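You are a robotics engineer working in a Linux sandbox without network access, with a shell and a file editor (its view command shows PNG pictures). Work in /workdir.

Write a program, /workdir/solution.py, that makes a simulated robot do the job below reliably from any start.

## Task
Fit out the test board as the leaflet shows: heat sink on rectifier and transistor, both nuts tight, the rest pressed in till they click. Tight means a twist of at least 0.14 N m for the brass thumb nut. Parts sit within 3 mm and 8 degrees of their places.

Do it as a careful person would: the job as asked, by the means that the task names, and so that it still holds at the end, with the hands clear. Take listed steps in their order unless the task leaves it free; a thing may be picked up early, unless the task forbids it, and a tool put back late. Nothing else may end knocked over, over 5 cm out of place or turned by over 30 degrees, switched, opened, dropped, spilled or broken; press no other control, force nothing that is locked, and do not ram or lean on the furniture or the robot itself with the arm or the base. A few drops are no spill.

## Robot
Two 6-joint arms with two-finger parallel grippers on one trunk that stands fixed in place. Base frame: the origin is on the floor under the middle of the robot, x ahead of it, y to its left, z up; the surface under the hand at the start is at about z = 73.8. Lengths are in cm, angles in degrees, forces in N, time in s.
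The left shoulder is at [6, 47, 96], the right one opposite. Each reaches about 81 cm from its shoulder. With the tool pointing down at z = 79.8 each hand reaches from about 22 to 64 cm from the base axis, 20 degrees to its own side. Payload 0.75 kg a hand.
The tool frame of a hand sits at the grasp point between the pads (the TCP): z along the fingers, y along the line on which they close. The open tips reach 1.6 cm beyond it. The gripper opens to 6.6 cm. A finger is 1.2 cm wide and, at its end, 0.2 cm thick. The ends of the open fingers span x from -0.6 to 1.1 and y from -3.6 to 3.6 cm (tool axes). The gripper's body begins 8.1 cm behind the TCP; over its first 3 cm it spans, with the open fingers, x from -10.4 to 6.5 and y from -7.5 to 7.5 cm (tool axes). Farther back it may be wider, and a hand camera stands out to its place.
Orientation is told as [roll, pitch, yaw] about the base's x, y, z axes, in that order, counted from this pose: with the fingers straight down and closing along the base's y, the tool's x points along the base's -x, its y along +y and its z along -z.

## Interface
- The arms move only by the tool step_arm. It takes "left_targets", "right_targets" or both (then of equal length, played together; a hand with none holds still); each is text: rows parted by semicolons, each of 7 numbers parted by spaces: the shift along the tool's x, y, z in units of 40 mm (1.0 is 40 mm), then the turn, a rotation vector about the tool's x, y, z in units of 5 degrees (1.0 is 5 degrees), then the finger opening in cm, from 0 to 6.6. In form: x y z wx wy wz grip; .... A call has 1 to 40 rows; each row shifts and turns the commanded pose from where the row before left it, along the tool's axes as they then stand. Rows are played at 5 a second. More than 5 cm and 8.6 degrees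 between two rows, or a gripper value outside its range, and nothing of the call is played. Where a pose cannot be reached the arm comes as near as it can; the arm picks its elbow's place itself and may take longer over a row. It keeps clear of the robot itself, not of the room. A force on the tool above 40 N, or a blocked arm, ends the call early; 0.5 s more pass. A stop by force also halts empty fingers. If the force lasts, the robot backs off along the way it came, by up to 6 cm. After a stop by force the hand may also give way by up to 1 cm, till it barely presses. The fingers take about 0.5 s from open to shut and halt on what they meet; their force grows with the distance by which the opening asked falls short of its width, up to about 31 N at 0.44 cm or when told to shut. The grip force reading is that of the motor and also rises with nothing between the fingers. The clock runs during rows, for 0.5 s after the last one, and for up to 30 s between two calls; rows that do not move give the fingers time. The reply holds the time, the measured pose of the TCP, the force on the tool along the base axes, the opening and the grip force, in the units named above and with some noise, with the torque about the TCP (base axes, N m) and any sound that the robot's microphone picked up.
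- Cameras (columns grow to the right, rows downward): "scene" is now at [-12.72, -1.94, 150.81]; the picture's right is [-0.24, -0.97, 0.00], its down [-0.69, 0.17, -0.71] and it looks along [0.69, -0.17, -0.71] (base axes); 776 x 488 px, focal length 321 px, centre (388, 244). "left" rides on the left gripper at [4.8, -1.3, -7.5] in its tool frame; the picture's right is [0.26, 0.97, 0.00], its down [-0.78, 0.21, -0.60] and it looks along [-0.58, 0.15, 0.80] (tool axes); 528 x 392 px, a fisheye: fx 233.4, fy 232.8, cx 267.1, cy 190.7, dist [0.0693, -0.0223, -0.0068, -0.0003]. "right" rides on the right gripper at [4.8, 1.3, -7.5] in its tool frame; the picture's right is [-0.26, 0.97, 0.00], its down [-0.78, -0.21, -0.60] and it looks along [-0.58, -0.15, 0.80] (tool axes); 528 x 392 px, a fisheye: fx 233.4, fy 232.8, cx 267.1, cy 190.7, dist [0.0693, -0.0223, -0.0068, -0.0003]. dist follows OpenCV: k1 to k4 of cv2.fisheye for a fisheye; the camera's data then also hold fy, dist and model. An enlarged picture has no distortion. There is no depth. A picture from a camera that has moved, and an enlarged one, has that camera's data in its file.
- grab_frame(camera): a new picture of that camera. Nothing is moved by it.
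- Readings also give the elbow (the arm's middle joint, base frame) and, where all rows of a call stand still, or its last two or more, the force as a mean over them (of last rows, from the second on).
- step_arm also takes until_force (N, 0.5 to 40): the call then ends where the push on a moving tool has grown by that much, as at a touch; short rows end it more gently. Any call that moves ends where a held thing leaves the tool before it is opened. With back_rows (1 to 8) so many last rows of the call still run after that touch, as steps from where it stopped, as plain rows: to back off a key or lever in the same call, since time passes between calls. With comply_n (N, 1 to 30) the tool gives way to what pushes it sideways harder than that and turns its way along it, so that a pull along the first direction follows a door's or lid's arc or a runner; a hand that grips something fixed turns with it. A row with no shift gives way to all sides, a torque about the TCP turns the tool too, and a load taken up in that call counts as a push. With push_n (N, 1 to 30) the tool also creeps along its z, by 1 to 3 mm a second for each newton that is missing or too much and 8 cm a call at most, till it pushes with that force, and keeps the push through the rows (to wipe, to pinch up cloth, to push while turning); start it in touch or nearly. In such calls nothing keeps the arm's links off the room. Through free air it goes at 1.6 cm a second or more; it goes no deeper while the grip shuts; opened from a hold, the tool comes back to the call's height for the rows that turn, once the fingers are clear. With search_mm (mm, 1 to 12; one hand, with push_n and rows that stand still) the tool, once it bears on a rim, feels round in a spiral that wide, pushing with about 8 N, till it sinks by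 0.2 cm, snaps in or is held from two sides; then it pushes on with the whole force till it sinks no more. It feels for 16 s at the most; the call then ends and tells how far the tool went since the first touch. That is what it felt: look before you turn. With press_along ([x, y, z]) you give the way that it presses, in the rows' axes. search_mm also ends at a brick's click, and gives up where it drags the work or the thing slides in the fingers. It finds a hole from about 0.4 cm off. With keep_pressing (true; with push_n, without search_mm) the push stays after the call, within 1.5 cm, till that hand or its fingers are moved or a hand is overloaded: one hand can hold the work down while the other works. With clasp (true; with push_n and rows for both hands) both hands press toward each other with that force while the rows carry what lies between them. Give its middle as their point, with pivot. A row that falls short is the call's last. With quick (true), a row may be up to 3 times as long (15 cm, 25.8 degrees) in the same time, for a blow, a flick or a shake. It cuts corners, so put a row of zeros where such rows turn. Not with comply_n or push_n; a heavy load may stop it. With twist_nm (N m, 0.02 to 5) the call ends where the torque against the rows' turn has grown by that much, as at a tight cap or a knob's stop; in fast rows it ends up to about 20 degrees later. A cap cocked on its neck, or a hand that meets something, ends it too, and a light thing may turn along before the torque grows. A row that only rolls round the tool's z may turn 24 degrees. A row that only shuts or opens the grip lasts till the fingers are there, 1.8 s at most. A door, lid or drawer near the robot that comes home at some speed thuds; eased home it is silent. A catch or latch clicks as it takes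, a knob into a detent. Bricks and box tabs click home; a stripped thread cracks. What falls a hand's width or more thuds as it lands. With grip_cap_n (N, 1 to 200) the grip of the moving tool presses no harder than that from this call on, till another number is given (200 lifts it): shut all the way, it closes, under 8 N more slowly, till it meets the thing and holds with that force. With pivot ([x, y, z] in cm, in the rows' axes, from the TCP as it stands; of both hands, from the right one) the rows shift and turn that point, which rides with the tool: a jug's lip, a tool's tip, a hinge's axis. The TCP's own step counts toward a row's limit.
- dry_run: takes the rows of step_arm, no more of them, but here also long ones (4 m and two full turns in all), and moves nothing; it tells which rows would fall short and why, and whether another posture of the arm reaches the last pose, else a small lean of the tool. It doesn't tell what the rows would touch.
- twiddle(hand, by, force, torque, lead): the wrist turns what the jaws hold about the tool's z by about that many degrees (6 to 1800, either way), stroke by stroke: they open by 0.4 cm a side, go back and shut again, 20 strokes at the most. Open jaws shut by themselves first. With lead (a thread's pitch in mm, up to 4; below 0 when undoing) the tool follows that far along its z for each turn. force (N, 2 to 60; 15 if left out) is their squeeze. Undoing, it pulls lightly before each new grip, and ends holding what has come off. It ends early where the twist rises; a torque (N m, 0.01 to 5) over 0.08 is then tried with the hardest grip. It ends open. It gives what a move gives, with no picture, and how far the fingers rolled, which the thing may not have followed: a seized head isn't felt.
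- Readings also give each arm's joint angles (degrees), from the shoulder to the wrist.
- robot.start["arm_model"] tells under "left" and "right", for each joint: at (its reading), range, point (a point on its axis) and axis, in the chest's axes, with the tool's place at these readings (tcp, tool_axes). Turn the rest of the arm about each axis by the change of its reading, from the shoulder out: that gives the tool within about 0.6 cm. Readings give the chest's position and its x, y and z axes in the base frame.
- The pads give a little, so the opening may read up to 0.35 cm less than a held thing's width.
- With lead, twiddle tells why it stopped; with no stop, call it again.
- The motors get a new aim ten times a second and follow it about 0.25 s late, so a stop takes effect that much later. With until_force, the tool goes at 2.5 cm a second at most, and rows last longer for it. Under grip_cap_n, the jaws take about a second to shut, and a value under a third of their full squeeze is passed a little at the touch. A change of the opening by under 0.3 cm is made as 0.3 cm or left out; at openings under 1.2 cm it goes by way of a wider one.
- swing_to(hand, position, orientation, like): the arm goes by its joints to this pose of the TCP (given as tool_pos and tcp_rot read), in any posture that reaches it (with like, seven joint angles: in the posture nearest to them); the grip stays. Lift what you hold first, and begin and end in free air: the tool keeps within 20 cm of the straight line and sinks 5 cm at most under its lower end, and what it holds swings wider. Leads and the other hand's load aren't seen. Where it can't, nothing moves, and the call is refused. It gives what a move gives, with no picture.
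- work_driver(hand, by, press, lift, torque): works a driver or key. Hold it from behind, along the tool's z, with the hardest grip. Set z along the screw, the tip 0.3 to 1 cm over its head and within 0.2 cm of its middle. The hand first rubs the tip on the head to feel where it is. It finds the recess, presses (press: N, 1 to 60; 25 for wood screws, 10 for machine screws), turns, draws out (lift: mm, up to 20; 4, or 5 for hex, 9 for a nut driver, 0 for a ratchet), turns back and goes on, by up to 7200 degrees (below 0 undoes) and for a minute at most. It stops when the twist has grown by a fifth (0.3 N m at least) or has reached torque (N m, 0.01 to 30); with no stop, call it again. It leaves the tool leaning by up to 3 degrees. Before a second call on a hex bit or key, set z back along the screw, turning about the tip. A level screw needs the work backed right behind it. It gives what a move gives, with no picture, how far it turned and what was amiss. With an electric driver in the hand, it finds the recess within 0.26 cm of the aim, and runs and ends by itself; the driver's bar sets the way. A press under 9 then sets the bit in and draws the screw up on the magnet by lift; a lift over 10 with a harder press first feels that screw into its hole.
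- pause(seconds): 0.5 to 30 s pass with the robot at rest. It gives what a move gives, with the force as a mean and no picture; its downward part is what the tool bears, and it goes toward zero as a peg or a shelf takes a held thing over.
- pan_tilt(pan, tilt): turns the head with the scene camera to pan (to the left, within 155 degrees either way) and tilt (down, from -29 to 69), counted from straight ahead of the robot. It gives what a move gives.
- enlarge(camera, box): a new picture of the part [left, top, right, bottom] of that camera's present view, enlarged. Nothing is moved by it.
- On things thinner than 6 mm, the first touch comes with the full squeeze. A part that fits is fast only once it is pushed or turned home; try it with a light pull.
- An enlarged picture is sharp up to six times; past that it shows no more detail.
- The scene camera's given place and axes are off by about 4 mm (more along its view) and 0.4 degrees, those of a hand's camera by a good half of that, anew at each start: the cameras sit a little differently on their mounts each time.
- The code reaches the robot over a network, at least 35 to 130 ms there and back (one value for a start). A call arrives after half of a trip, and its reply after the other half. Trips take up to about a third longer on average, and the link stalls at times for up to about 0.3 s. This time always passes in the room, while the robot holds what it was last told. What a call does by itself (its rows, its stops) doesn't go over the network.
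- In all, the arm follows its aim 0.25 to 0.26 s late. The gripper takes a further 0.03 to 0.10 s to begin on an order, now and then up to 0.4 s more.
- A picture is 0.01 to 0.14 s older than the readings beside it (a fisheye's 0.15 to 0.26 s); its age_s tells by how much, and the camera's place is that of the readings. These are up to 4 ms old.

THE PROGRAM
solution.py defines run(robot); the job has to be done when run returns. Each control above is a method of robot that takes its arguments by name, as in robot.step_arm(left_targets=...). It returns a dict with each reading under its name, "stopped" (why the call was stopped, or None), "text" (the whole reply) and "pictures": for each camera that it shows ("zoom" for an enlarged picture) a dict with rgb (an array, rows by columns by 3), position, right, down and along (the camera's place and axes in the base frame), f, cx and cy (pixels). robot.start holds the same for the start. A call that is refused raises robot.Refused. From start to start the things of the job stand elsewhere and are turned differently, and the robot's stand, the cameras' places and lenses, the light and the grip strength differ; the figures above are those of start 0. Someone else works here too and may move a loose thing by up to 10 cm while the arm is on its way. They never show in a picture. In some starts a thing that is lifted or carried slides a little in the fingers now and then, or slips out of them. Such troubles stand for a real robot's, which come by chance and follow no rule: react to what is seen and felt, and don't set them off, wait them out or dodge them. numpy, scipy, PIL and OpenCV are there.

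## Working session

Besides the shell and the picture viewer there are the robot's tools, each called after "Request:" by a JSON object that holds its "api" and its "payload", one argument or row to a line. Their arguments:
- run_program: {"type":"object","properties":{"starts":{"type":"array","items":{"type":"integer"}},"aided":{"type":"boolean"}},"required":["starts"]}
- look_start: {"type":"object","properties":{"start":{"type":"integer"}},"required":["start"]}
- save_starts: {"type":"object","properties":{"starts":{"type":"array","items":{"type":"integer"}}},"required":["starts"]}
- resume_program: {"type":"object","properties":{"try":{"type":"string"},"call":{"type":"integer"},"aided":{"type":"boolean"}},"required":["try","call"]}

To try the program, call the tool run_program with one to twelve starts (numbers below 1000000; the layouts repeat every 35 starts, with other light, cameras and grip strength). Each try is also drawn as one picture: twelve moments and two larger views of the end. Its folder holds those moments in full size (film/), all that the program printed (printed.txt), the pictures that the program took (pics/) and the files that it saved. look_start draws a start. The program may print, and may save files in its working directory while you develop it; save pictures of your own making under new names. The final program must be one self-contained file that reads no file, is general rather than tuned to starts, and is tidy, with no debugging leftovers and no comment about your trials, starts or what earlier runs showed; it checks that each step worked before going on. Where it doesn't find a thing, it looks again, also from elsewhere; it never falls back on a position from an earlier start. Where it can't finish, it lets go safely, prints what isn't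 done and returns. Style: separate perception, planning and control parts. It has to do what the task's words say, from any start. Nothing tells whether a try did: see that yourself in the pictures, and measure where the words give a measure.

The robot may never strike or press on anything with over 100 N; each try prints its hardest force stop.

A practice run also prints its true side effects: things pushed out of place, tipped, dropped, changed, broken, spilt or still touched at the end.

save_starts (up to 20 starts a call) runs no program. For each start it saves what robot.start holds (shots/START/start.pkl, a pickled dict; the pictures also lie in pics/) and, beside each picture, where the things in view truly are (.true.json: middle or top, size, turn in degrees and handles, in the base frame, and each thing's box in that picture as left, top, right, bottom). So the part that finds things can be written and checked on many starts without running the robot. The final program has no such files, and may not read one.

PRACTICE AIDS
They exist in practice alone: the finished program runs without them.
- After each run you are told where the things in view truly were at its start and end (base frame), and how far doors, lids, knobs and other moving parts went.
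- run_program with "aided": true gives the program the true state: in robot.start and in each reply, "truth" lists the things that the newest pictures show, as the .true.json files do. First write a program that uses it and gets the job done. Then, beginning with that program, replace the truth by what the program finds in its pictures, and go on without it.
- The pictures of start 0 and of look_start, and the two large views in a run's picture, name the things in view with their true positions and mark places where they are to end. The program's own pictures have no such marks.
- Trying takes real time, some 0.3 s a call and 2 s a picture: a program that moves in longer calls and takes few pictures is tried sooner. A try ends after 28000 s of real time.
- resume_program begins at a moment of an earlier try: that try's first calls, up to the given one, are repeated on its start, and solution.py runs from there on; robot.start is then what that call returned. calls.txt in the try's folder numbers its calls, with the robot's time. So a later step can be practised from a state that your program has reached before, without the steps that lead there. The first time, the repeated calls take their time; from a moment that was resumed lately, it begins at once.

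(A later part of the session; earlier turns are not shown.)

```bash
cd /workdir && cat src/g_find* src/g_scene*
```

```text
# =============================================================================================
# Perception: finding parts
# =============================================================================================

def ramp(value, low, high):
    return np.clip((value - low) / (high - low), 0, 1)


class Features:
    """Edge directions and colour likeness of a view, at a coarse scale around a point.

    lenience is the share of a match's score that doesn't depend on colour, which glare can spoil.
    """

    PIXELS_PER_CM, PAD = 16, 150

    def __init__(self, view, point, lenience=0.15):
        self.view, self.lenience = view, lenience
        self.zoom = min(1.0, self.PIXELS_PER_CM * norm(point - view.eye) / view.focal[0])
        image = cv2.resize(view.image, None, fx=self.zoom, fy=self.zoom, interpolation=cv2.INTER_AREA)
        tones = np.log(image + 25.0)
        gx, gy = (cv2.Sobel(tones, cv2.CV_32F, dx, 1 - dx, scale=1 / 8) for dx in (1, 0))
        xx, yy, xy = (cv2.GaussianBlur(product.sum(2), (0, 0), 1.0) for product in (gx * gx, gy * gy, gx * gy))
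        self.stride = image.shape[1] + 2 * self.PAD
        edges = (xx - yy + 2j * xy) / (xx + yy + 0.02 ** 2)
        self.edges, self.busy = self.padded(edges), self.padded(cv2.blur(np.abs(edges) ** 2, (71, 71)))
        self.hue, saturation, self.value = cv2.split(cv2.cvtColor(image, cv2.COLOR_RGB2HSV))
        self.saturation = saturation * self.value / (self.value + 15)
        self.likenesses = {}

    def padded(self, image):
        return np.pad(image, self.PAD).ravel()

    def likeness(self, colour):
        """How well each pixel could be of that colour, in whatever light."""
        if colour not in self.likenesses:
            hue, saturation, value = cv2.cvtColor(np.float32([[colour]]), cv2.COLOR_RGB2HSV)[0, 0]
            if saturation > 0.2:
                like = np.exp(-0.5 * (wrapped(self.hue - hue) / 13) ** 2) * ramp(self.saturation / saturation, 0.3, 0.7)
            else:
                like = ramp(self.value, 150, 95) if value < 100 else ramp(self.value, 45, 90)
                like = like * ramp(self.saturation, 0.35, 0.2)
            self.likenesses[colour] = self.padded(like.astype(np.float32))
        return self.likenesses[colour]

    def places(self, points):
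        """Where points lie in the padded maps."""
        pixels = np.clip(self.view.project(points), 0, self.view.size - 1)
        return np.rint((pixels + 0.5) * self.zoom - 0.5 + self.PAD).astype(int) @ (1, self.stride)

    def match(self, kind, T, centres):
        """How well a part turned like T, with its middle at each of the centres, explains the picture."""
        view, centre = self.view, apply(T, kind.middle)
        eye, origin = apply(inverse(T), view.eye), view.project(centre)
        bases = self.places(centres)

        def gathered(image, points):
            offsets = np.rint((view.project(points) - origin) * self.zoom).clip(2 - self.PAD, self.PAD - 2)
            return image[(offsets.astype(int) @ (1, self.stride))[:, None] + bases]

        index, points, across, outline = kind.coarse.seen_from(eye)
        points = apply(T, points)
        free = view.unblocked(points)
        if free.sum() < 8:
            return np.zeros(len(centres))
        index, points, across, outline = index[free], points[free], across[free], outline[free]
        along = (view.project(points + 0.01 * kind.coarse.tangents[index] @ T[:3, :3].T) - view.project(points))
        along = along @ (1, -1j)
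        weights = kind.coarse.lengths[index] * np.abs(along) * np.where(outline, 1.0, 0.5)
        phases = -along ** 2 / np.maximum(np.abs(along), 1e-9) ** 2
        edges = ((weights * phases / weights.sum()).astype(np.complex64) @ gathered(self.edges, points)).real
        inside, count = 0.0, 1e-6
        for colour, spots in kind.coloured_spots(eye):
            spots = apply(T, spots)
            likes = gathered(self.likeness(colour), spots[view.unblocked(spots)])
            inside, count = inside + likes.sum(0), count + len(likes)
        ring = (points + 0.25 * across @ T[:3, :3].T)[outline][::2]
        outside = gathered(self.likeness(kind.colour), ring).sum(0) / max(len(ring), 1)
        colouring = self.lenience + (1 - self.lenience) * inside / count
        return np.maximum(edges, 0) * colouring * (1 - kind.bleed * outside)


def grid(reach, step, axes=np.eye(3)[:2]):
    """Shifts within a square around nothing, along two axes."""
    steps = np.arange(-round(reach / step), round(reach / step) + 1) * step
    return np.array(list(itertools.product(steps, repeat=2))) @ axes


def best_matches(features, kind, poses, shifts, count=1, apart=0.4):
    """The best among shifted copies of some poses, with their scores; no two lie close together."""
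    centres = apply(poses[0], kind.middle) + shifts
    scores = np.array([features.match(kind, T, apply(T, kind.middle) + shifts) for T in poses])
    best, found = scores.max(0), []
    while len(found) < count and best.max() > 0:
        i = best.argmax()
        found.append((shifted(poses[scores[:, i].argmax()], shifts[i]), best[i]))
        best[np.linalg.norm(centres - centres[i], axis=1) < apart] = 0
    return found


def turned(T, point, axis, angles):
    """Copies of a pose turned about a line through a point."""
    return [pose(None, point) @ pose(from_rotvec(axis * angle)) @ shifted(T, -point) for angle in angles]


def marking(features, kind, T, normal):
    """Evidence that a face of a part bears print or a lid: from -1 (plain) over 0 (not seen well) to 1."""
    view, axis = features.view, int(np.abs(normal).argmax())
    spans = kind.size * ((0.75, 0.55, 0.6) if kind.folds else (0.45, 0.45, 0.45))
    steps = [np.arange(-span / 2, span / 2, 0.04) for span in np.delete(spans, axis)]
    plane = np.stack(np.meshgrid(*steps), -1) @ np.delete(np.eye(3), axis, 0)
    points = apply(T, plane + kind.middle + normal * kind.size / 2)
    ray = view.eye - points.mean((0, 1))
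    facing = unit(ray) @ T[:3, :3] @ normal
    if facing < 0.15 or view.shows(points[::3, ::3].reshape(-1, 3)).mean() < 0.9:
        return 0.0
    sharpness = ramp(facing * view.focal[0] / norm(ray), 4, 14) * ramp(facing, 0.15, 0.4)
    if kind.lid:
        rings = [circle(kind.size[0] * share, 48) + kind.middle + normal * kind.size / 2 for share in (0.3, 0.5, 0.86, 0.92)]
        tones = np.log(sample(view.image, view.project(apply(T, rings))) + 8.0)
        weakest, strongest = tones[..., np.argmin(kind.colour)], tones[..., np.argmax(kind.colour)]
        paleness = np.median(2 * weakest[:2] - strongest[:2]) - np.median(weakest[2:].min(0))
        return float(sharpness * np.clip((paleness - 0.2) / 0.3, -1, 1))
    tones = cv2.GaussianBlur(np.log(sample(view.image, view.project(points)) + 25.0), (0, 0), 0.8)
    texture = np.sqrt(((tones - cv2.GaussianBlur(tones, (0, 0), 4.0)) ** 2).mean())
    return float(sharpness * np.clip((texture - 0.027) / 0.012, -1, 1))


class Sighting:
    """A part fitted to a picture, turned so that the end with the mark is its top.

    sureness tells how clearly the picture shows which end that is.
    """

    def __init__(self, features, kind, fit):
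        self.kind, self.pose, self.support = kind, fit.pose, fit.support
        self.centre = apply(fit.pose, kind.middle)
        self.merit = features.match(kind, fit.pose, self.centre[None])[0] * fit.support
        self.sureness = 0.0 if kind.marked else 9.0
        if kind.marked and self.merit > 0.1:
            self.sureness = marking(features, kind, fit.pose, UP) - marking(features, kind, fit.pose, -UP)
            if self.sureness < 0:
                self.pose, self.sureness = fit.pose @ kind.upended, -self.sureness
            if kind.folds:
                sides = max(marking(features, kind, fit.pose, np.array([0.0, k, 0.0])) for k in (-1, 1))
                self.merit *= 1 - 0.4 * max(sides, 0.0)
            self.merit *= 1 - 0.4 * min(self.sureness, 1.0) * (self.pose[2, 2] < -0.7)


def refined(features, kind, T, reach=0.4, rise=0.12):
    """The sighting of a part that lies near T, in about the same way."""
    poses = turned(T, apply(T, kind.middle), UP, (0, -4, 4, -8, 8))
    starts = [start for start, _ in best_matches(features, kind, poses, grid(reach, 0.08), 2, 0.25)] or [T]
    fits = [fit_shape([features.view], kind.shape, start, (1, 1, rise, 3, 3, 8), (0.25, 0.18, 0.12, 0.08, 0.05),
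                      pivot=apply(start, kind.middle)) for start in starts]
    return max((Sighting(features, kind, fit) for fit in fits), key=lambda sighting: sighting.merit)


def candidates(features, kind, spots, height, anyhow):
    """Rough poses, with their scores, at which a part may rest on a level top near some spots."""
    centres = np.c_[spots, np.full(len(spots), height + kind.size.min() / 2)]
    likeness = features.likeness(kind.colour)
    keep = np.max([likeness[features.places(centres + by)] for by in grid(0.5, 0.5)[::2]], 0) > 0.5
    keep &= features.busy[features.places(centres)] > 0.05
    if not keep.any():
        return []
    anchor = centres[keep].mean(0)
    poses = [shifted(T, np.r_[anchor[:2], height]) for T, common in WAYS_TO_LIE[kind] if common or anyhow]
    return best_matches(features, kind, poses, centres[keep] - anchor, 3, 1.5)


def search_area(pictures, kind, low, high, allowed, height, anyhow, count=6):
    """The best sightings of a kind of part in the features of some pictures, at allowed spots between two corners."""
    found = []
    for window in itertools.product(*(np.array_split(np.arange(a, b, 0.22), math.ceil((b - a) / 10))
                                      for a, b in zip(low, high))):
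        spots = np.stack(np.meshgrid(*window), -1).reshape(-1, 2)
        spots = spots[allowed(spots)]
        above = np.c_[spots, np.full(len(spots), height + 1.0)]
        features = max(pictures, key=lambda f: sum(f.view.shows(above[::23], border).sum() for border in (5, 25, 50)))
        spots = spots[features.view.shows(above, 8)]
        if len(spots):
            found += [(score, T, features) for T, score in candidates(features, kind, spots, height, anyhow)]
    sightings, tried = [], []
    for score, T, features in sorted(found, key=lambda entry: -entry[0]):
        centre = apply(T, kind.middle)
        if score > 0.15 and len(tried) < count and all(norm(centre - other) > 1.2 for other in tried):
            tried.append(centre)
            sightings.append(refined(features, kind, T))
    return sightings


def other_ways(features, kind, centre, height):
    """Sightings of a part near a point for each way in which it may lie: flat or, if none fits well, leaning."""
    ways = {}
    for way, _ in WAYS_TO_LIE[kind]:
        ways.setdefault(tuple(np.round(way[2, :3], 2)), []).append(shifted(way, np.r_[centre[:2], height]))
    flat = [refined(features, kind, start, 0.2) for poses in ways.values()
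            for start, _ in best_matches(features, kind, poses, grid(1.6, 0.16))]
    flat, leaning = sorted(flat, key=lambda sighting: -sighting.merit), []
    for sighting in flat[:3] if flat and flat[0].support < 0.88 else ():
        poses = [T for heading in range(0, 180, 30) for T in
                 turned(sighting.pose, sighting.centre, turn("z", heading)[0], (-16, -8, 8, 16))]
        poses = [shifted(T, UP * (height - apply(T, kind.corners)[:, 2].min())) for T in poses]
        leaning += [refined(features, kind, start, 0.2, 0.3)
                    for start, _ in best_matches(features, kind, poses, grid(0.8, 0.08), 2, 0.2)]
    for sighting in flat + leaning:
        sighting.merit *= 0.9 if sighting in flat else 0.82
    return flat + leaning


def backing(views, sighting):
    """How well earlier views bear out a sighting."""
    fits = [fit_shape([view], sighting.kind.shape, sighting.pose, (0.2, 0.2, 0.2, 1.5, 1.5, 2), pivot=sighting.centre)
            for view in views]
    return sum(fit.support for fit in fits) / max(len(fits), 1)


def found_in_hand(view, kind, grip):
    """The fit of a held part, searched around the pose it had; the view and the poses are told in the tool's frame."""
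    def fitted(start, slide, pitch):
        return fit_shape([view], kind.with_lid, start, (slide, 0.06, slide, 0.4, pitch, 0.8),
                         (0.2, 0.12, 0.08, 0.05, 0.05), pivot=TIP)

    def merit(fit):
        change = np.r_[apply(fit.pose @ inverse(grip), TIP) - TIP, difference(fit.pose, grip)[4] / 10]
        return fit.length * (fit.support - 0.6) - (0.2 + fit.length / 25) * math.log1p((change @ change) / 0.25 ** 2)

    fits = [fitted(grip, 0.1, 0.7)]
    if fits[0].support > 0.93:
        return fits[0]
    centre = apply(grip, kind.middle)
    features, across = Features(view, centre, 1.0), unit(np.cross(np.eye(3)[1], centre - view.eye))
    for start in turned(grip, TIP, np.eye(3)[1], (0, -5, 5, -11, 11, -18, 18, -26, 26, -36, 36)):
        for start, _ in best_matches(features, kind, [start], np.arange(-0.9, 0.91, 0.03)[:, None] * across, 2, 0.15):
            fits.append(fitted(start, 0.15, 2.0))
    return max(fits, key=merit)


# =============================================================================================
# Perception: what is known of the scene
# =============================================================================================

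class Mishap(Exception):
    """A step didn't work out; the text tells what was seen or felt."""


class Unreachable(Mishap):
    """No hand can get where it would have to."""


def arm_bodies(arm):
    """An arm's fingers, hand and forearm as bodies that hide things."""
    tool, points, _ = arm.chain.frames(arm.q)
    forearm = Solid(np.vstack([end + block((5.0, 5.0, 5.0)).corners for end in points[2:4]]))
    return ([(tool @ pose(None, (0, side * arm.width / 2, 0)), FINGERS[side], 0.12) for side in (-1, 1)],
            [(tool, PALM + [LENS], 0.3), (np.eye(4), [forearm], 0.0)])


class Scene:
    """Takes the pictures, and keeps the list of parts and their poses up to date from them."""

    AREA = np.array([[-22.0, -52.0], [7.0, 31.0]])
    WIDE_AREA = np.array([[-23.0, -60.0], [13.0, 33.0]])

    def __init__(self, robot, rig, arms):
        self.robot, self.rig, self.arms = robot, rig, arms
        self.lenses = {name: View(picture) for name, picture in robot.start["pictures"].items()}
        self.parts, self.refuted = [], []

    def look(self, camera, point, size):
        """An enlarged view of so many cm around a point."""
        lens = self.lenses[camera]
        joints = None if camera == "scene" else self.arms[camera].q
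        lens.pose = self.rig.camera(camera, lens.reading if joints is None else joints)
        half = size / 2 / norm(point - lens.eye) * lens.focal[0] * (lens.size / lens.size[1] if joints is None else 1)
        half = np.clip(half, lens.size / 13 if joints is None else 30, lens.size / 2 - 1 if joints is None else 130)
        middle = np.clip(lens.project(point), half, lens.size - half)
        reply = self.robot.enlarge(camera=camera, box=np.r_[middle - half, middle + half].astype(int).tolist())
< truncated lines 281-282 >
...     for hand, arm in self.arms.items():
            fingers, rest = arm_bodies(arm)
            bodies += fingers + ([] if hand == camera else rest)
        return self.rig.view(reply["pictures"]["zoom"], camera, joints).behind(bodies, point, size)

    def look_at(self, camera, part):
        return self.look(camera, part.centre, part.kind.span + 3.0)

    def others(self, part):
        return [other for other in self.parts if other is not part]

    def screened(self, view, part, centre=None):
        """A view with the things in its way that may hide a part."""
        bodies = [(other.pose, other.kind.solids, 0.06) for other in self.others(part)]
        bodies += [(self.rig.board, BOARD_BODIES, -0.03)]
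        return view.behind(bodies, part.centre if centre is None else centre, part.kind.span / 2 + 1.0)

    def find_board(self):
        """A first guess of the board's pose from the head's camera, which is then turned to the work."""
        view = self.rig.view(self.robot.grab_frame(camera="scene")["pictures"]["scene"], "scene")
        board = search_board(view, pose(turn("z", -90), (52.0, 5.0, BOARD_HEIGHT)), (24, 18), range(-12, 13, 3))
        self.rig.first_guess = board
        self.robot.pan_tilt(pan=math.degrees(math.atan2(board[1, 3] - 9, board[0, 3])), tilt=53)
        self.lenses["scene"] = View(self.robot.grab_frame(camera="scene")["pictures"]["scene"])
        if not self.sight_board("scene"):
            raise Mishap("the board isn't seen")

    def sight_board(self, camera):
        """Calibrates a camera, and its arm, by one more view of the board. False if that isn't seen well."""
        T = self.rig.board
        view = self.look(camera, T[:3, 3], 23.0)
        T = search_board(view, T, (4, 4), range(-9, 10))
        T = fit_shape([view], BOARD_SHAPE, T, (1, 1, 0.05, 0.5, 0.5, 5), (0.5, 0.4, 0.3, 0.3)).pose
        fit = fit_shape([view], BOARD_SHAPE, T, (1, 1, 1, 5, 5, 5), (0.4, 0.3, 0.3, 0.2, 0.2, 0.12, 0.08, 0.05, 0.05))
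        if fit.support > 0.45:
            self.rig.add(view, fit)
            self.rig.solve()
        return fit.support > 0.45

    def on_board(self, spots):
        local = apply(inverse(self.rig.board), np.c_[spots, np.zeros(len(spots))])
        return (np.abs(local[:, :2]) < np.array(BOARD_FRAME) / 2).all(1)

    def missing(self):
        """The kinds of those parts that the leaflet asks for and that aren't known to be anywhere."""
        kinds = [place.kind for place in PLACES]
        for part in self.parts:
            kinds.remove(part.kind)
        return kinds

    def loose(self, kind):
        return [part for part in self.parts if part.kind is kind and not part.place]

    def scan_points(self):
        """Points spread over the table, those near the board first."""
        steps = sorted(itertools.product((-14.0, 2.0), np.arange(-48.0, 33.0, 16.0)), key=norm)
        return [self.rig.board[:3, 3] + (x, y, -1.0) for x, y in steps]

    def overview(self):
        """Features of enlarged pictures that cover the table."""
        points = [self.rig.board[:3, 3] + (x, y, -1.0) for x in (-14.0, 0.0) for y in (-40.0, -12.0, 16.0)]
        return [Features(self.look("scene", point, 24.0), point) for point in points]

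    def survey(self, pictures):
        """Finds all loose parts anew. Those that lie as before keep what is known of them."""
        known = [part for part in self.parts if not part.place]
        self.parts = [part for part in self.parts if part.place]
        self.search(pictures, known=known)

    def search(self, pictures, anyhow=False, known=()):
        """Looks for the missing parts on the table; anyhow also looks farther, on the board and for odd poses."""
        low, high = self.rig.board[:2, 3] + (self.WIDE_AREA if anyhow else self.AREA)
        sightings = []
        for kind in dict.fromkeys(self.missing()):
            sightings += search_area(pictures, kind, low, high, lambda spots: ~self.on_board(spots), FLOOR_GUESS, anyhow)
            for height in (0.0, 0.6, 1.6) if anyhow else ():
                corners = self.rig.board[:2, 3] + np.array([[-0.5], [0.5]]) * BOARD_FRAME[::-1]
                sightings += search_area(pictures, kind, *corners, self.on_board, BOARD_HEIGHT + height, True, 3)

        def as_before(sighting):
            return next((part for part in known if part.views and part.kind is sighting.kind
                         and norm(part.centre - sighting.centre) < 0.7), None)

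        for sighting in sorted(sightings, key=lambda sighting: -sighting.merit - 0.3 * bool(as_before(sighting))):
            part = as_before(sighting) or Part(sighting.kind, sighting.pose, 0.5 * sighting.sureness)
            refuted = sum(kind is part.kind and norm(at - part.centre) < 1.0 for kind, at in self.refuted)
            if (part.kind in self.missing() and sighting.merit > (0.2 if anyhow or part.views else 0.3) + 0.25 * refuted
                    and not any(overlap(part, other) for other in self.parts)):
                self.parts.append(part)
                note("seen", part.kind.name, part.centre, round(sighting.merit, 2), round(part.sureness, 1), quiet=1)  #DEV

    def forget(self, part):
        self.parts = self.others(part)

    def examine(self, part, view):
        """Corrects the pose of a loose part, and which end is its top, from a close view."""
        view, kind = self.screened(view, part), part.kind
        features = Features(view, part.centre, 0.5)
        height = part.corners[:, 2].min()
        height = height if height > TABLE_HEIGHT + 0.8 else FLOOR_GUESS
        options = [refined(features, kind, part.pose, 1.0)]
        if not part.views or options[0].support < 0.8 or norm(options[0].centre - part.centre) > 0.45:
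            options += other_ways(features, kind, part.centre, height)
        options = sorted(options, key=lambda sighting: -sighting.merit)[:4]
        seen = max(options, key=lambda sighting: sighting.merit * (1 + 2 * backing(part.views, sighting)))
        if backing(part.views, seen) < 0.5:
            part.views = []
        rivals = [rival for other in KINDS.values() if other.colour == kind.colour and other is not kind
                  and not part.views and not part.sureness > 2 and abs(other.span - kind.span) < 1.0
                  for rival in other_ways(features, other, part.centre, height)]
        note("examine", kind.name, "merit %.2f sup %.2f sure %.1f" % (seen.merit, seen.support, seen.sureness), seen.centre - part.centre, "back %.2f" % backing(part.views, seen), max([round(r.merit, 2) for r in rivals], default=""), show=(view, kind, seen.pose))  #DEV
        if (seen.merit < 0.17 or seen.support < 0.5 or any(rival.merit > 1.2 * seen.merit for rival in rivals)
                or any(overlap(seen, other) for other in self.others(part) if other.place)):
            self.refuted.append((kind, part.centre))
            self.forget(part)
            raise Mishap(f"the {kind.name} isn't where it was seen")
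        agreement = seen.pose[:3, 2] @ part.pose[:3, 2]
        sureness = seen.sureness + part.sureness * round(agreement) * (norm(seen.centre - part.centre) < 1.5)
        T = seen.pose @ kind.upended if sureness < 0 and kind.marked else seen.pose
        flat = fit_shape([view], kind.shape, laid_flat(kind, T), (0.3, 0.3, 0.15, 0.3, 0.3, 3), (0.2, 0.12, 0.08, 0.05),
                         pivot=seen.centre)
        part.leaning = flat.support < seen.support - 0.07 or part.leaning and bool(part.views)
        note("  flat", "%.2f" % flat.support, "tilt %.1f" % norm(difference(laid_flat(kind, T), kind.levelled(T))[3:]), part.leaning, truth(part), quiet=1)  #DEV
        T, tilt = (T, 3.0) if part.leaning else (flat.pose, 0.2)
        part.views = part.views[-1:] + [view]
        if len(part.views) > 1:
            T = fit_shape(part.views, kind.shape, T, (1, 1, 0.25, tilt, tilt, 8), (0.3, 0.2, 0.12, 0.08),
                          pivot=seen.centre).pose
            T = fit_shape([view], kind.shape, T, (0.08, 0.08, 0.08, tilt / 4, tilt / 4, 0.7), (0.12, 0.08, 0.05),
                          pivot=seen.centre).pose
        part.pose, part.sureness, part.support = kind.levelled(T), abs(sureness), seen.support

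    def board_seen(self, view):
        """The board's pose as a view shows it."""
        board = self.rig.board
        screened = view.behind([(part.pose, part.kind.solids, 0.1) for part in self.parts], board[:3, 3], 16.0)
        spread = (0.1, 0.1, 0.1, 0.1, 0.1, 0.2) if view.camera == "scene" else (0.25, 0.25, 0.15, 0.3, 0.3, 0.6)
        fit = fit_shape([screened], BOARD_SHAPE, board, spread, (0.4, 0.3, 0.2, 0.12, 0.08, 0.05, 0.05))
        note("  board", view.camera, difference(fit.pose, board), "sup %.2f len %.0f" % (fit.support, fit.length), quiet=1)  #DEV
        return fit.pose if fit.support > 0.4 and fit.length > 5 else board

    def board_view(self, camera, point, size):
        """A view of a spot on the board, with the board's pose as it shows it."""
        view = self.look(camera, point, size)
        return view, self.board_seen(view)

    def board_overview(self):
        return self.board_view("scene", self.rig.board[:3, 3] + UP, 21.0)

    def fit_on_board(self, views, part, expected, spread, pivot=None):
        """The fit of a part, in the board's frame, to such views."""
        views = [self.screened(view, part).within(board) for view, board in views]
        fit = fit_shape(views, part.kind.with_lid, expected, spread, (0.3, 0.2, 0.12, 0.08, 0.05, 0.05), pivot=pivot)
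        note("on board" if pivot is not None else "  board part", part.kind.name, difference(fit.pose, expected), "sd", np.sqrt(np.diag(fit.covariance))[:3], "sup %.2f len %.1f" % (fit.support, fit.length), truth(part), show=(views[-1], part.kind, fit.pose) if pivot is not None else None, quiet=pivot is None)  #DEV
        return fit

    def see_held(self, hold):
        """Corrects how a part sits in a hand from that hand's camera, and returns the view."""
        arm, part = hold.arm, hold.part
        view = self.look(arm.hand, part.centre - UP, max(part.kind.span + 3.0, 9.0))
        fit = found_in_hand(view.within(arm.tool), part.kind, hold.first_grip)
        change = difference(fit.pose, hold.first_grip)
        note("in hand", change, "sup %.2f len %.1f" % (fit.support, fit.length), show=(view, part.kind, arm.tool @ fit.pose))  #DEV
        if fit.support > 0.35:
            hold.grip = fit.pose
            if norm(change[:3]) > 0.3 or norm(change[3:]) > 3:
                hold.first_grip = fit.pose
        hold.follow()
        return view

    def see_over_board(self, hold):
        """The fit of a held part in the board's frame, from pictures that show both."""
        views = [self.see_held(hold), self.look("scene", hold.part.centre, 18.0)]
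        views = [(view, self.board_seen(view)) for view in views]
        into_board = inverse(views[0][1])
        return self.fit_on_board(views, hold.part, into_board @ hold.part.pose, (0.15, 0.15, 0.15, 1, 1, 1),
                                 apply(into_board @ hold.arm.tool, TIP))

    def see_in_place(self, part, place, views):
        """Corrects the pose of a part that should sit in a place; True if it does and rests on no wall."""
        kind = part.kind
        seated = kind.nearest_like(place.pose, inverse(self.rig.board) @ part.pose)
        guesses = [seated]
        for side in np.vstack([np.eye(3)[:2], -np.eye(3)[:2]]) if place.wall_height else ():
            length = np.abs(side) @ kind.size
            guesses += turned(shifted(seated, 0.25 * side), place.at - side * length / 2, np.cross(side, UP),
                              [math.degrees(place.wall_height / length)])
        fits = [self.fit_on_board(views, part, guess, (0.12, 0.12, 0.1, 2, 2, 3)) for guess in guesses]
        fit = max(fits, key=lambda fit: fit.support + 0.04 * (fit is fits[0]))
        part.pose = self.rig.board @ fit.pose
        miss = norm(apply(fit.pose, kind.middle) - apply(seated, kind.middle))
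        note("in place?", kind.name, fits.index(fit), np.array([f.support for f in fits]), difference(fit.pose, seated), truth(part))  #DEV
        return fit.support > 0.45 and miss < 0.28 and angle_between(fit.pose[:3, 2], UP) < 4.0

    def see_nut(self, nut, place, views):
        """Corrects the pose of a nut that should be on its stud, and tells how high it stands; None if it isn't there."""
        fits = [self.fit_on_board(views, nut, shifted(place.pose, UP * height), (0.03, 0.03, 0.2, 0.3, 0.3, 0.3))
                for height in (0.1, 0.55, 1.0)]
        fit = max(fits, key=lambda fit: fit.support)
        nut.pose = self.rig.board @ fit.pose
        return fit.pose[2, 3] - place.at[2] if fit.support > 0.5 else None

    def review(self):
        """Forgets those parts that were put in their places and are now seen not to be there."""
        views = [self.board_overview()]
        placed = [part for part in self.parts if part.place]
        last_step = max((part.place.step for part in placed), default=0)
        for part in placed:
            if part.place.fixing == SCREWED:
                there = self.see_nut(part, part.place, views) is not None
            elif part.place.fixing == LAID:
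                there = part.place.step < last_step or self.see_in_place(part, part.place, views)
            else:
                fit = self.fit_on_board(views, part, inverse(self.rig.board) @ part.pose, (0.1, 0.1, 0.1, 2, 2, 2))
                there = fit.support > 0.35 or fit.length < 4
            if not there:
                print(f"The {part.kind.name} is no longer in its place.")
                self.forget(part)

    def see_flutes(self, nut, hand):
        """The angle at which the flutes of a nut stand, as a complex number that goes round once for each flute."""
        view = self.look(hand, nut.centre, 4.0)
        T = fit_shape([view], nut.kind.shape, nut.pose, (0.2, 0.2, 0.1, 0.3, 0.3, 0.1)).pose
        ring = circle(2.08, 360)
        flank = np.array([T[:3, 3] + ring + UP * height for height in np.arange(0.6, 1.1, 0.1)])
        facing = (unit(view.eye - flank[-1]) * unit(ring)).sum(1) > 0.12
        facing &= view.shows(flank[0]) & view.shows(flank[-1])
        tones = np.log(sample(view.image, view.project(flank)) + 25.0).mean(0)
        steps = np.linalg.norm(np.roll(tones, 1, 0) - np.roll(tones, -1, 0), axis=1)[facing]
        steps = steps / (steps + np.median(steps) * 2 + 1e-6) if len(steps) else steps
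        waves = ((ring[facing] @ (1, 1j, 0)) / 1.04) ** FLUTES
        return (steps - steps.sum() / max(len(steps), 1)) @ waves


def overlap(one, other):
    """Whether the middle of either part lies in or close by the other."""
    return any(solid.depth(apply(inverse(a.pose), b.centre)) < 0.4 * b.kind.size.min()
               for a, b in ((one, other), (other, one)) for solid in a.kind.solids)
```

```bash
cd /workdir && cat src/h_plan*
```

```text
# =============================================================================================
# Planning: free space, grasps and regrasps
# =============================================================================================

def skin(solids, spacing):
    """Points spread over the faces of solids."""
    points = []
    for solid in solids:
        for a, b, c in solid.corners[solid.hull.simplices]:
            count = math.ceil(max(norm(b - a), norm(c - a), norm(c - b)) / spacing * 2)
            points += [a + (b - a) * i / count + (c - a) * j / count
                       for i in range(count + 1) for j in range(count + 1 - i)]
    points = np.array(points)
    _, first = np.unique(np.floor(points / spacing), axis=0, return_index=True)
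    return np.vstack([points[first]] + [solid.corners for solid in solids])


BLADE_POINTS = skin(FINGERS[1][:1], 0.3)
BLADE_POINTS = BLADE_POINTS[BLADE_POINTS[:, 2] > -2.5]
FINGER_POINTS = np.vstack([BLADE_POINTS, skin(FINGERS[1], 1.0)])
PALM_POINTS = skin(PALM + [LENS], 1.5)
KEEL = np.vstack([solid.corners for solid in PALM + [LENS]])


def finger_points(opening, points=FINGER_POINTS):
    points = points + (0.0, opening / 2, 0.0)
    return np.vstack([points, points * (1, -1, 1)])


class Terrain:
    """The height of everything on the table, seen from above."""

    CELL, LOW, HIGH = 0.1, np.array([0.0, -80.0]), np.array([90.0, 70.0])

    def __init__(self, board, parts, floor=TABLE_HEIGHT):
        self.heights = np.full(np.round((self.HIGH - self.LOW) / self.CELL).astype(int), floor, np.float32)
        self.floor, self.widened = floor, {}
        bodies = [apply(board, body.corners) for body in BOARD_BODIES]
        bodies += [apply(part.pose, solid.corners) for part in parts for solid in part.kind.solids]
        for corners in sorted(bodies, key=lambda corners: corners[:, 2].max()):
            outline = cv2.convexHull(np.int32((corners[:, 1::-1] - self.LOW[::-1]) / self.CELL * 16))
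            cv2.fillConvexPoly(self.heights, outline, max(float(corners[:, 2].max()), floor), cv2.LINE_8, 4)
        self.heights[:round(DECK_FRONT / self.CELL)] = DECK_HEIGHT
        ys = self.LOW[1] + self.CELL * np.arange(self.heights.shape[1])
        self.heights[:round(PEDESTAL_FRONT / self.CELL), np.abs(ys) > PEDESTAL_SIDE] = PEDESTAL_HEIGHT
        behind = self.heights[round((board[0, 3] + CLUTTER_BEHIND) / self.CELL):]
        behind[:] = np.minimum(BOARD_HEIGHT + CLUTTER_SLOPE * self.CELL * np.arange(len(behind)), CLUTTER_HEIGHT)[:, None]

    def over(self, points, margin):
        """How far points lie above everything within a margin around them, less that margin."""
        if margin not in self.widened:
            cells = 2 * round(margin / self.CELL) + 1
            form = cv2.MORPH_ELLIPSE if margin < 1 else cv2.MORPH_RECT
            self.widened[margin] = cv2.dilate(self.heights, cv2.getStructuringElement(form, (cells, cells)))
        cells = np.rint((points[..., :2] - self.LOW) / self.CELL).astype(int)
        cells = np.clip(cells, 0, np.array(self.heights.shape) - 1)
        return points[..., 2] - self.widened[margin][cells[..., 0], cells[..., 1]] - margin

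    def crowding(self, tools, opening, shut=None):
        """A cost for how near the gripper, open and shut to a width, comes to things; infinite if it touches."""
        if len(tools) > 300:
            return np.concatenate([self.crowding(half, opening, shut) for half in np.array_split(tools, 2)])
        fingers = np.vstack([finger_points(opening), finger_points(shut or opening, BLADE_POINTS)])
        fingers, palm = apply_each(tools, fingers), apply_each(tools, PALM_POINTS)
        cost = np.zeros(len(tools))
        for points, margin, price in ((fingers, 0.0, np.inf), (fingers, 0.1, 0.8), (fingers, 0.2, 0.25),
                                      (fingers, 0.4, 0.1), (palm, 0.3, np.inf), (palm, 0.8, 0.3), (palm, 1.5, 0.2)):
            cost[self.over(points, margin).min(1) < 0] += price
        return cost


class Grasps:
    """All ways to hold a kind of part: the tool's poses in the part's frame, widths and costs."""

    def __init__(self, kind):
        found = []
        for at, half, cost in kind.grips:
            across, width, endwise = unit(np.array(half, float)), 2 * norm(half), half[2] > 0
            blades = finger_points(width + 0.1, BLADE_POINTS)
            angles = range(0, 360 // len(kind.alike) if endwise else 360, 5)
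            for angle, side in itertools.product(angles, (1, -1) if kind.folds == 1 or endwise else (1,)):
                along = from_rotvec(across * angle) @ ((1.0, 0.0, 0.0) if endwise else -UP)
                rot = np.column_stack([np.cross(side * across, along), side * across, along])
                tool = pose(rot, at + (0.08 + 0.22 * (1 - along[2] ** 2) ** 2) * along - rot @ TIP)
                if all(solid.depth(apply(tool, blades)).min() > 0 for solid in kind.solids):
                    found.append((tool, width, cost))
        self.tools, self.widths, self.costs = (np.array(column) for column in zip(*found))


class Transfer:
    """One carry: which hand takes a part how, and the pose at which it sets it down, finally or not."""

    def __init__(self, hand, grasp, width, start, end, final):
        self.hand, self.grasp, self.width, self.start, self.end, self.final = hand, grasp, width, start, end, final


class Ratchet:
    """The tool's poses, a step of angle apart and clockwise, for one stroke on a nut that is right down."""

    def __init__(self, hand, tools, step, opening):
        self.hand, self.tools, self.step, self.opening = hand, tools, step, opening
        self.stroke = step * (len(tools) - 1)

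    def poses(self, angle, height):
        """Poses for a stroke of about so many degrees that begins at a height."""
        count = min(len(self.tools), 1 + max(1, round(angle / self.step)))
        first = (len(self.tools) - count) // 2
        return np.array([shifted(T, UP * max(0.0, height - PITCH * i * self.step / 360))
                         for i, T in enumerate(self.tools[first:first + count])])

    def between(self, one, other):
        """The poses from the one turned most like one pose back to that most like another."""
        start, end = (np.abs(self.tools[:, :3, :3] - T[:3, :3]).sum((1, 2)).argmin() for T in (one, other))
        return self.tools[np.linspace(start, end, 1 + abs(end - start)).round().astype(int)]


def paced(path):
    """Every so many postures of a fine path, so that no joint has to hurry from one to the next."""
    effort = np.r_[0.0, np.cumsum((np.abs(np.diff(path, axis=0)) / (4, 3, 3, 7, 7, 8)).max(1))]
    marks = np.linspace(0, effort[-1], 1 + max(1, math.ceil(effort[-1])))[1:]
    return np.column_stack([np.interp(marks, effort, angles) for angles in path.T])


class Station:
    """Where a part may be, as poses with their prices, and the cost of each hand taking or leaving it by each grasp.

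    The costs leave out the things around till crowding has been added.
    """

    def __init__(self, planner, kind, ways, terrain, spare, pressing=False):
        self.grasps, self.terrain, self.spare = planner.grasps(kind), terrain, spare
        self.poses = np.concatenate([T @ kind.alike for T, _ in ways])
        self.tools = self.poses[:, None] @ self.grasps.tools
        above = (self.tools[..., 2, :3] @ KEEL.T).min(-1) + self.tools[..., 2, 3] > terrain.floor + 0.3
        self.all_costs = np.full((2, *above.shape), np.inf)
        self.all_costs[:, above] = [planner.strain(hand, self.tools[above], pressing) for hand in HANDS]
        self.all_costs += np.repeat([price for _, price in ways], len(kind.alike))[:, None]
        self.costs, self.complete = self.all_costs.min(1), False

    def add_crowding(self):
        for width in np.unique(self.grasps.widths):
            chosen = (self.all_costs < self.costs[:, None] + 4.5).any(0) & (self.grasps.widths == width)
            opening = min(width + self.spare, FULL_OPENING)
            self.all_costs[:, chosen] += self.terrain.crowding(self.tools[chosen], opening, width)
            self.all_costs[:, ~chosen & (self.grasps.widths == width)] = np.inf
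        self.costs, self.complete = self.all_costs.min(1), True

    def pose(self, hand, grasp):
        return self.poses[self.all_costs[hand, :, grasp].argmin()]


class Planner:
    """Plans views, the order of work, and the cheapest series of carries, by way of the table if need be."""

    ROOM_TO_PICK, ROOM_TO_FREE = 0.9, 0.5
    CARRY_COST = 1.5
    VIEWED = np.array([-2.5, 0.0, 7.5])

    def __init__(self, rig):
        self.rig = rig
        self.known_grasps, self.failures = {}, {}

    def grasps(self, kind):
        if kind not in self.known_grasps:
            self.known_grasps[kind] = Grasps(kind)
        return self.known_grasps[kind]

    def strain(self, hand, tools, pressing=False):
        """A cost for tool poses, infinite if they are out of reach.

        It grows with leaning, stretching, nearing the joints' limits or a pose where something went wrong
        and, to press, with seeing badly.
        """
        chain = self.rig.chains[hand]
        q = chain.posture(tools)
        room = chain.room(q)
        lean = np.degrees(np.arccos(np.clip(-tools[..., 2, 2], -1, 1)))
        cost = (lean / 70) ** 2 + np.maximum(0, 1 - room / (12 if pressing else 7)) ** 2 * 2
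        cost += 2 * np.maximum(0, 0.5 - room) + (np.maximum(0, 48 - q[..., 2]) / 20) ** 2
        if pressing:
            cost += 0.5 * (1 + tools[..., 2, :3] @ unit(TIP - np.array(CAMERA_PLACES[hand]) * (1, 0, 1))) ** 2
        for T in self.failures.get(hand, ()):
            near = np.linalg.norm(tools[..., :3, 3] - T[:3, 3], axis=-1) < 6
            cost += near * ramp((tools[..., :3, :3] * T[:3, :3]).sum((-1, -2)), 2.85, 3.0)
        return np.where((room > -1.5) & (lean < 64) & (q[..., 2] > 26), cost, np.inf)

    def board_views(self, hand):
        """Postures from which a hand's camera sees the board in many different ways."""
        chain, middle = self.rig.chains[hand], self.rig.board[:3, 3]
        heading = math.degrees(math.atan2(*(middle - chain.shoulder)[1::-1]))
        for distance, lean, aside, roll in ((26, 45, 0, 0), (42, 58, 0, 0), (19, 25, 0, 0), (22, 40, 35, -40),
                                            (22, 40, -35, 40), (20, 50, 0, 80), (24, 30, 0, 165), (20, 50, 0, -80)):
            sight = turn("z", heading + aside) @ turn("y", -lean)
            rot = sight @ TOOL_DOWN @ turn("z", roll) @ turn("y", 30)
            q = chain.solve(pose(rot, middle + distance * sight[:, 2] - rot @ CAMERA_PLACES[hand]), 3.0)
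            if q is not None:
                yield q

    def viewpoint(self, point, span, terrain, arms, axis=None, shunned=()):
        """The hand and posture for a close look at a thing of some span, along an axis and away from some eyes."""
        rots = np.array([turn("z", heading) @ turn("y", -lean) @ TOOL_DOWN @ turn("z", roll)
                         for lean in (0, 20, 40) for heading in range(0, 360, 30 if lean else 360)
                         for roll in range(0, 360, 30)])
        tools = np.array([pose(rot, point - rot @ self.VIEWED * stretch) for rot in rots for stretch in (1, 1 + span / 8)])
        clear = terrain.over(apply_each(tools, np.vstack([finger_points(FULL_OPENING), PALM_POINTS])), 1.5).min(1) > 0
        best = []
        for hand, arm in arms.items():
            eyes = apply_each(tools, np.array([CAMERA_PLACES[hand]]))[:, 0] - point
            rays, q = unit(eyes), arm.chain.posture(tools)
            hidden = terrain.over(point + rays[:, None] * np.arange(0.5, 9, 0.5)[:, None], 0.2).min(1) < 0
            cost = self.strain(hand, tools) + 3 * hidden + 4 * (rays[:, 2] - 0.85) ** 2 + np.abs(q - arm.q).max(1) / 300
            cost += np.abs(np.linalg.norm(eyes, axis=1) - 14 - 0.6 * span) / 15
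            cost += 0.0 if axis is None else 4 * np.maximum(0, 0.65 - np.abs(rays @ axis))
            for eye in shunned:
                cost += 2 * np.maximum(0, rays @ unit(eye - point) - 0.5)
            cost = np.where(clear & np.isfinite(cost) & (arm.chain.room(q) > 3), cost, np.inf)
            best.append((cost.min(), hand, q[cost.argmin()]))
        cost, hand, q = min(best, key=lambda entry: entry[0])
        if not np.isfinite(cost):
            raise Unreachable("no hand can get a close look")
        return hand, q

    def staging_poses(self, kind, terrain, rests):
        """Poses at which a part might be set down, resting in some ways, at the roomiest spots near the board."""
        board = self.rig.board[:3, 3]
        taken = (terrain.heights > terrain.floor + 0.4).astype(np.uint8)
        free = cv2.distanceTransform(1 - taken, cv2.DIST_L2, 5) * terrain.CELL
        spots = []
        for y_from, y_to in ((-26, -10), (-10, 0), (0, 10), (10, 22)):
            xs, ys = np.meshgrid(board[0] + np.arange(-17.0, -2, 0.5), board[1] + np.arange(y_from, y_to, 0.5))
            cells = np.rint((np.stack([xs, ys]) - terrain.LOW[:, None, None]) / terrain.CELL).astype(int)
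            merit = np.minimum(free[cells[0], cells[1]], kind.span / 2 + 3.0) - 0.02 * np.abs(ys)
            best = np.unravel_index(merit.argmax(), merit.shape)
            if free[tuple(cells[:, best[0], best[1]])] > min(kind.span / 2 + 0.6, 3.0):
                spots.append((xs[best], ys[best], TABLE_HEIGHT))
        rests = [pose(turn("z", yaw)) @ rest for rest in rests
                 for yaw in range(0, 360 if rest[2, 2] < 0.999 else 360 // len(kind.alike), 15)]
        body = skin(kind.solids, 0.4)
        poses = [shifted(rest, spot) for spot in spots for rest in rests]
        return [T for T in poses if terrain.over(apply(T, body), 0.4).min() > -0.5]

    def final_station(self, place, terrain):
        ways = [(self.rig.board @ T, price) for T, price in place.ways_to_leave()]
        station = Station(self, place.kind, ways, terrain, self.ROOM_TO_FREE, True)
        station.add_crowding()
        return station

    def first_transfer(self, part, place, others):
        """The first carry on the best way of a part to a place."""
        kind, grasps = part.kind, self.grasps(part.kind)
        floor = float(np.clip(part.corners[:, 2].min() - 0.05, TABLE_HEIGHT - 0.3, TABLE_HEIGHT))
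        terrain = Terrain(self.rig.board, others)
        here = Station(self, kind, [(part.pose, 0.0)], Terrain(self.rig.board, others, floor), self.ROOM_TO_PICK)
        here.add_crowding()
        ends = [self.final_station(place, terrain)]
        carry = grasps.costs + self.CARRY_COST
        if (here.costs + ends[0].costs + carry).min() > 2 * self.CARRY_COST + 0.3:
            staging = self.staging_poses(kind, terrain, [rest for rest in RESTS[kind] if usual(kind, rest)])
            ends += [Station(self, kind, [(T, 0.0)], terrain, self.ROOM_TO_PICK) for T in staging]
        while True:
            costs = np.array([end.costs for end in ends])
            onward, after = np.r_[0.0, np.full(len(ends) - 1, np.inf)], np.zeros(len(ends), int)
            for _ in range(3):
                options = costs + onward[:, None, None]
                through = (costs + carry + options.min(0)).reshape(len(ends), -1)
                onward[1:], after[1:] = through.min(1)[1:], options.argmin(0).ravel()[through.argmin(1)][1:]
            total = here.costs + carry + costs + onward[:, None, None]
            end, hand, grasp = np.unravel_index(total.argmin(), total.shape)
            if not np.isfinite(total.min()):
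                raise Mishap(f"no way is found to take the {kind.name} to its place")
            unsure = [ends[i] for i in {end, after[end], after[after[end]]} if not ends[i].complete]
            if not unsure:
                note("plan", kind.name, HANDS[hand], "final" if end == 0 else "stage", "cost %.1f w %.1f" % (total.min(), grasps.widths[grasp]), "lean", *[round(angle_between((T @ grasps.tools[grasp])[:3, 2], -UP)) for T in (here.pose(hand, grasp), ends[end].pose(hand, grasp))], "room", *[round(float(self.rig.chains[HANDS[hand]].room(self.rig.chains[HANDS[hand]].posture(T @ grasps.tools[grasp])))) for T in (here.pose(hand, grasp), ends[end].pose(hand, grasp))])  #DEV
                return Transfer(HANDS[hand], grasps.tools[grasp], grasps.widths[grasp], here.pose(hand, grasp),
                                ends[end].pose(hand, grasp), end == 0)
            for station in unsure:
                station.add_crowding()

    def cost_to_leave(self, hold, poses, terrain):
        """The cost of leaving a part, as it is held, at each of some poses."""
        tools = poses @ inverse(hold.grip)
        cost = self.strain(hold.arm.hand, tools)
        reached = np.isfinite(cost)
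        cost[reached] += terrain.crowding(tools[reached], min(hold.width + self.ROOM_TO_FREE, FULL_OPENING))
        return cost

    def pusher(self, part, terrain, shift):
        """The hand and the tool's pose for shut fingertips on a part's top, shifted along it."""
        top = apply(part.pose, (shift, 0.0, part.kind.size[2]))
        rots = [turn("z", heading) @ turn("y", -lean) @ TOOL_DOWN @ turn("z", roll) for roll in (0, 180)
                for lean in range(0, 61, 10) for heading in range(0, 360, 10)]
        tools = np.array([pose(rot, top - rot @ (TIP + np.sign(-rot[2, 0].round(2)) * np.array([TIP_HALF_WIDTH, 0, 0])))
                          for rot in rots])
        crowding = terrain.crowding(pose(None, UP * 0.45) @ tools, 0.0)
        costs = np.array([self.strain(hand, tools, True) + crowding for hand in HANDS])
        if not np.isfinite(costs.min()):
            raise Mishap(f"no hand reaches the top of the {part.kind.name}")
        hand, best = np.unravel_index(costs.argmin(), costs.shape)
        return HANDS[hand], tools[best]

    def ratchets(self, foot, terrain, roll, opening, crowding):
        """All strokes with which a hand, rolled by an angle, can turn a nut that stands at a point, with their merits."""
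        pinch, step = foot + UP * (KINDS["nut"].grips[0][0][2] + abs(roll) / 120), 360 / FLUTES / 8
        for hand, lean in itertools.product(HANDS, range(0, 61, 3)):
            chain = self.rig.chains[hand]
            outward = math.degrees(math.atan2(*(foot - chain.shoulder)[1::-1]))
            rots = [turn("z", outward + heading) @ turn("y", -lean) @ TOOL_DOWN @ turn("z", roll)
                    for heading in np.arange(170, -171, -step)]
            tools = np.array([pose(rot, pinch + (0.2 - abs(roll) / 100) * rot[:, 2] - rot @ TIP) for rot in rots])
            q = chain.posture(tools)
            pace = np.abs(np.gradient(q, axis=0)).max(1) / step
            good = (chain.room(q) > 0.8) & (pace < 6) & (q[:, 2] > 26)
            good[good] = terrain.crowding(tools[good], opening) < crowding
            for chosen, worth in ((good & (q[:, 2] > 44), 1.0), (good, 0.55)):
                for usable, run in itertools.groupby(range(len(tools)), chosen.__getitem__):
                    run = list(run)
                    if usable and len(run) > 4:
                        merit = worth * min(step * (len(run) - 1), 240.0) - 0.2 * lean - 3 * pace[run].max()
                        yield merit, Ratchet(hand, tools[run], step, opening)

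    def ratchet(self, foot, terrain):
        """The best stroke for a nut; where room is scant, the fingers open less and one is raised over its neighbours."""
        found = list(self.ratchets(foot, terrain, 0, 3.2, 0.9))
        for roll, crowding in ((0, 0.9), (8, 0.9), (-8, 0.9), (15, 2.0), (-15, 2.0)):
            if not any(ratchet.stroke > 22 for _, ratchet in found):
                found += self.ratchets(foot, terrain, roll, 2.8, crowding)
        if not found:
            raise Mishap("no hand can turn the nut")
        best = max(found, key=lambda entry: entry[0])[1]
        note("ratchet", best.hand, best.stroke, best.opening, "lean", round(angle_between(best.tools[0][:3, 2], -UP)), "tilt %.0f" % np.degrees(best.tools[0][2, 1]), "elbow %.0f" % self.rig.chains[best.hand].posture(best.tools)[:, 2].min())  #DEV
        return best

    def next_place(self, places, parts):
        """Of the places of one step, the one that would get hardest to fill once the others are."""
        def cost(place, filled):
            terrain = Terrain(self.rig.board, parts + [Part(other.kind, self.rig.board @ other.pose) for other in filled])
            station = self.final_station(place, terrain)
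            return min((station.costs + station.grasps.costs).min(), 20.0)

        def regret(place):
            return round(cost(place, [other for other in places if other is not place]) - cost(place, []), 1)

        return max(places, key=regret) if len(places) > 1 else places[0]


def route(chain, q, goal, terrain, points, margin=1.2):
    """Postures from q to a goal posture: straight up, over all that is in the way, and straight down.

    points, in the tool frame, are kept clear of the terrain.
    """
    ends = [chain.forward(q), chain.forward(goal)]
    count = 3 + int(max(np.abs(goal - q).max() / 6, norm(ends[1][:3, 3] - ends[0][:3, 3]) / 2.5))
    shares = (1 - np.cos(np.linspace(0, np.pi, count))) / 2
    tools = np.array([chain.forward(q + share * (goal - q)) for share in shares])
    lifts = np.maximum(0, -terrain.over(apply_each(tools, points), margin).min(1))
    lifts = np.max([np.pad(lifts, 2, "edge")[i:i + count] for i in range(5)], 0)
    lifts = np.max(lifts - 0.8 * np.abs(np.subtract.outer(range(count), range(count))), 1)
    rising, sinking = (np.linspace(0, lift, 1 + math.ceil(lift / 0.9))[:-1] for lift in lifts[[0, -1]])
    path = chain.posture(np.array([shifted(ends[0], UP * lift) for lift in rising[1:]]
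                                  + [shifted(T, UP * lift) for T, lift in zip(tools, lifts)]
                                  + [shifted(ends[1], UP * lift) for lift in sinking[::-1]]))
    if not np.isfinite(path).all():
        raise Mishap("the arm can't rise over what is in its way")
    return path


class Hunch:
    """Weighted guesses of how far a held part truly is from where it is thought to be, narrowed by touch."""

    PLAY = 0.11

    def __init__(self, covariance, line_of_sight):
        covariance = covariance + np.eye(3) * 0.07 ** 2 + np.outer(line_of_sight, line_of_sight) * 0.15 ** 2
        self.errors = np.random.default_rng(0).multivariate_normal(np.zeros(3), covariance, 3000)
        self.errors[::5] *= 2.2
        self.weights = np.ones(len(self.errors))

    def add_height(self, height):
        """The part touched the rim, thought to be this far over it."""
        self.weights *= 0.02 + np.exp(-0.5 * ((height + self.errors[:, 2]) / 0.09) ** 2)

    def add_miss(self, at):
        """The part came to rest on the rim, thought to be this far from the middle of the opening."""
        self.weights *= 1 - 0.85 * ramp(np.abs(at + self.errors)[:, :2].max(1), self.PLAY + 0.05, self.PLAY - 0.03)

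    def best_aim(self):
        """The sideways offset at which the part is likeliest to go in."""
        aims = grid(0.6, 0.04)
        across = np.linalg.norm(aims[:, None, :2] + self.errors[:, :2], axis=2)
        return aims[(np.exp(-0.5 * (across / self.PLAY) ** 2) @ self.weights).argmax()]
```

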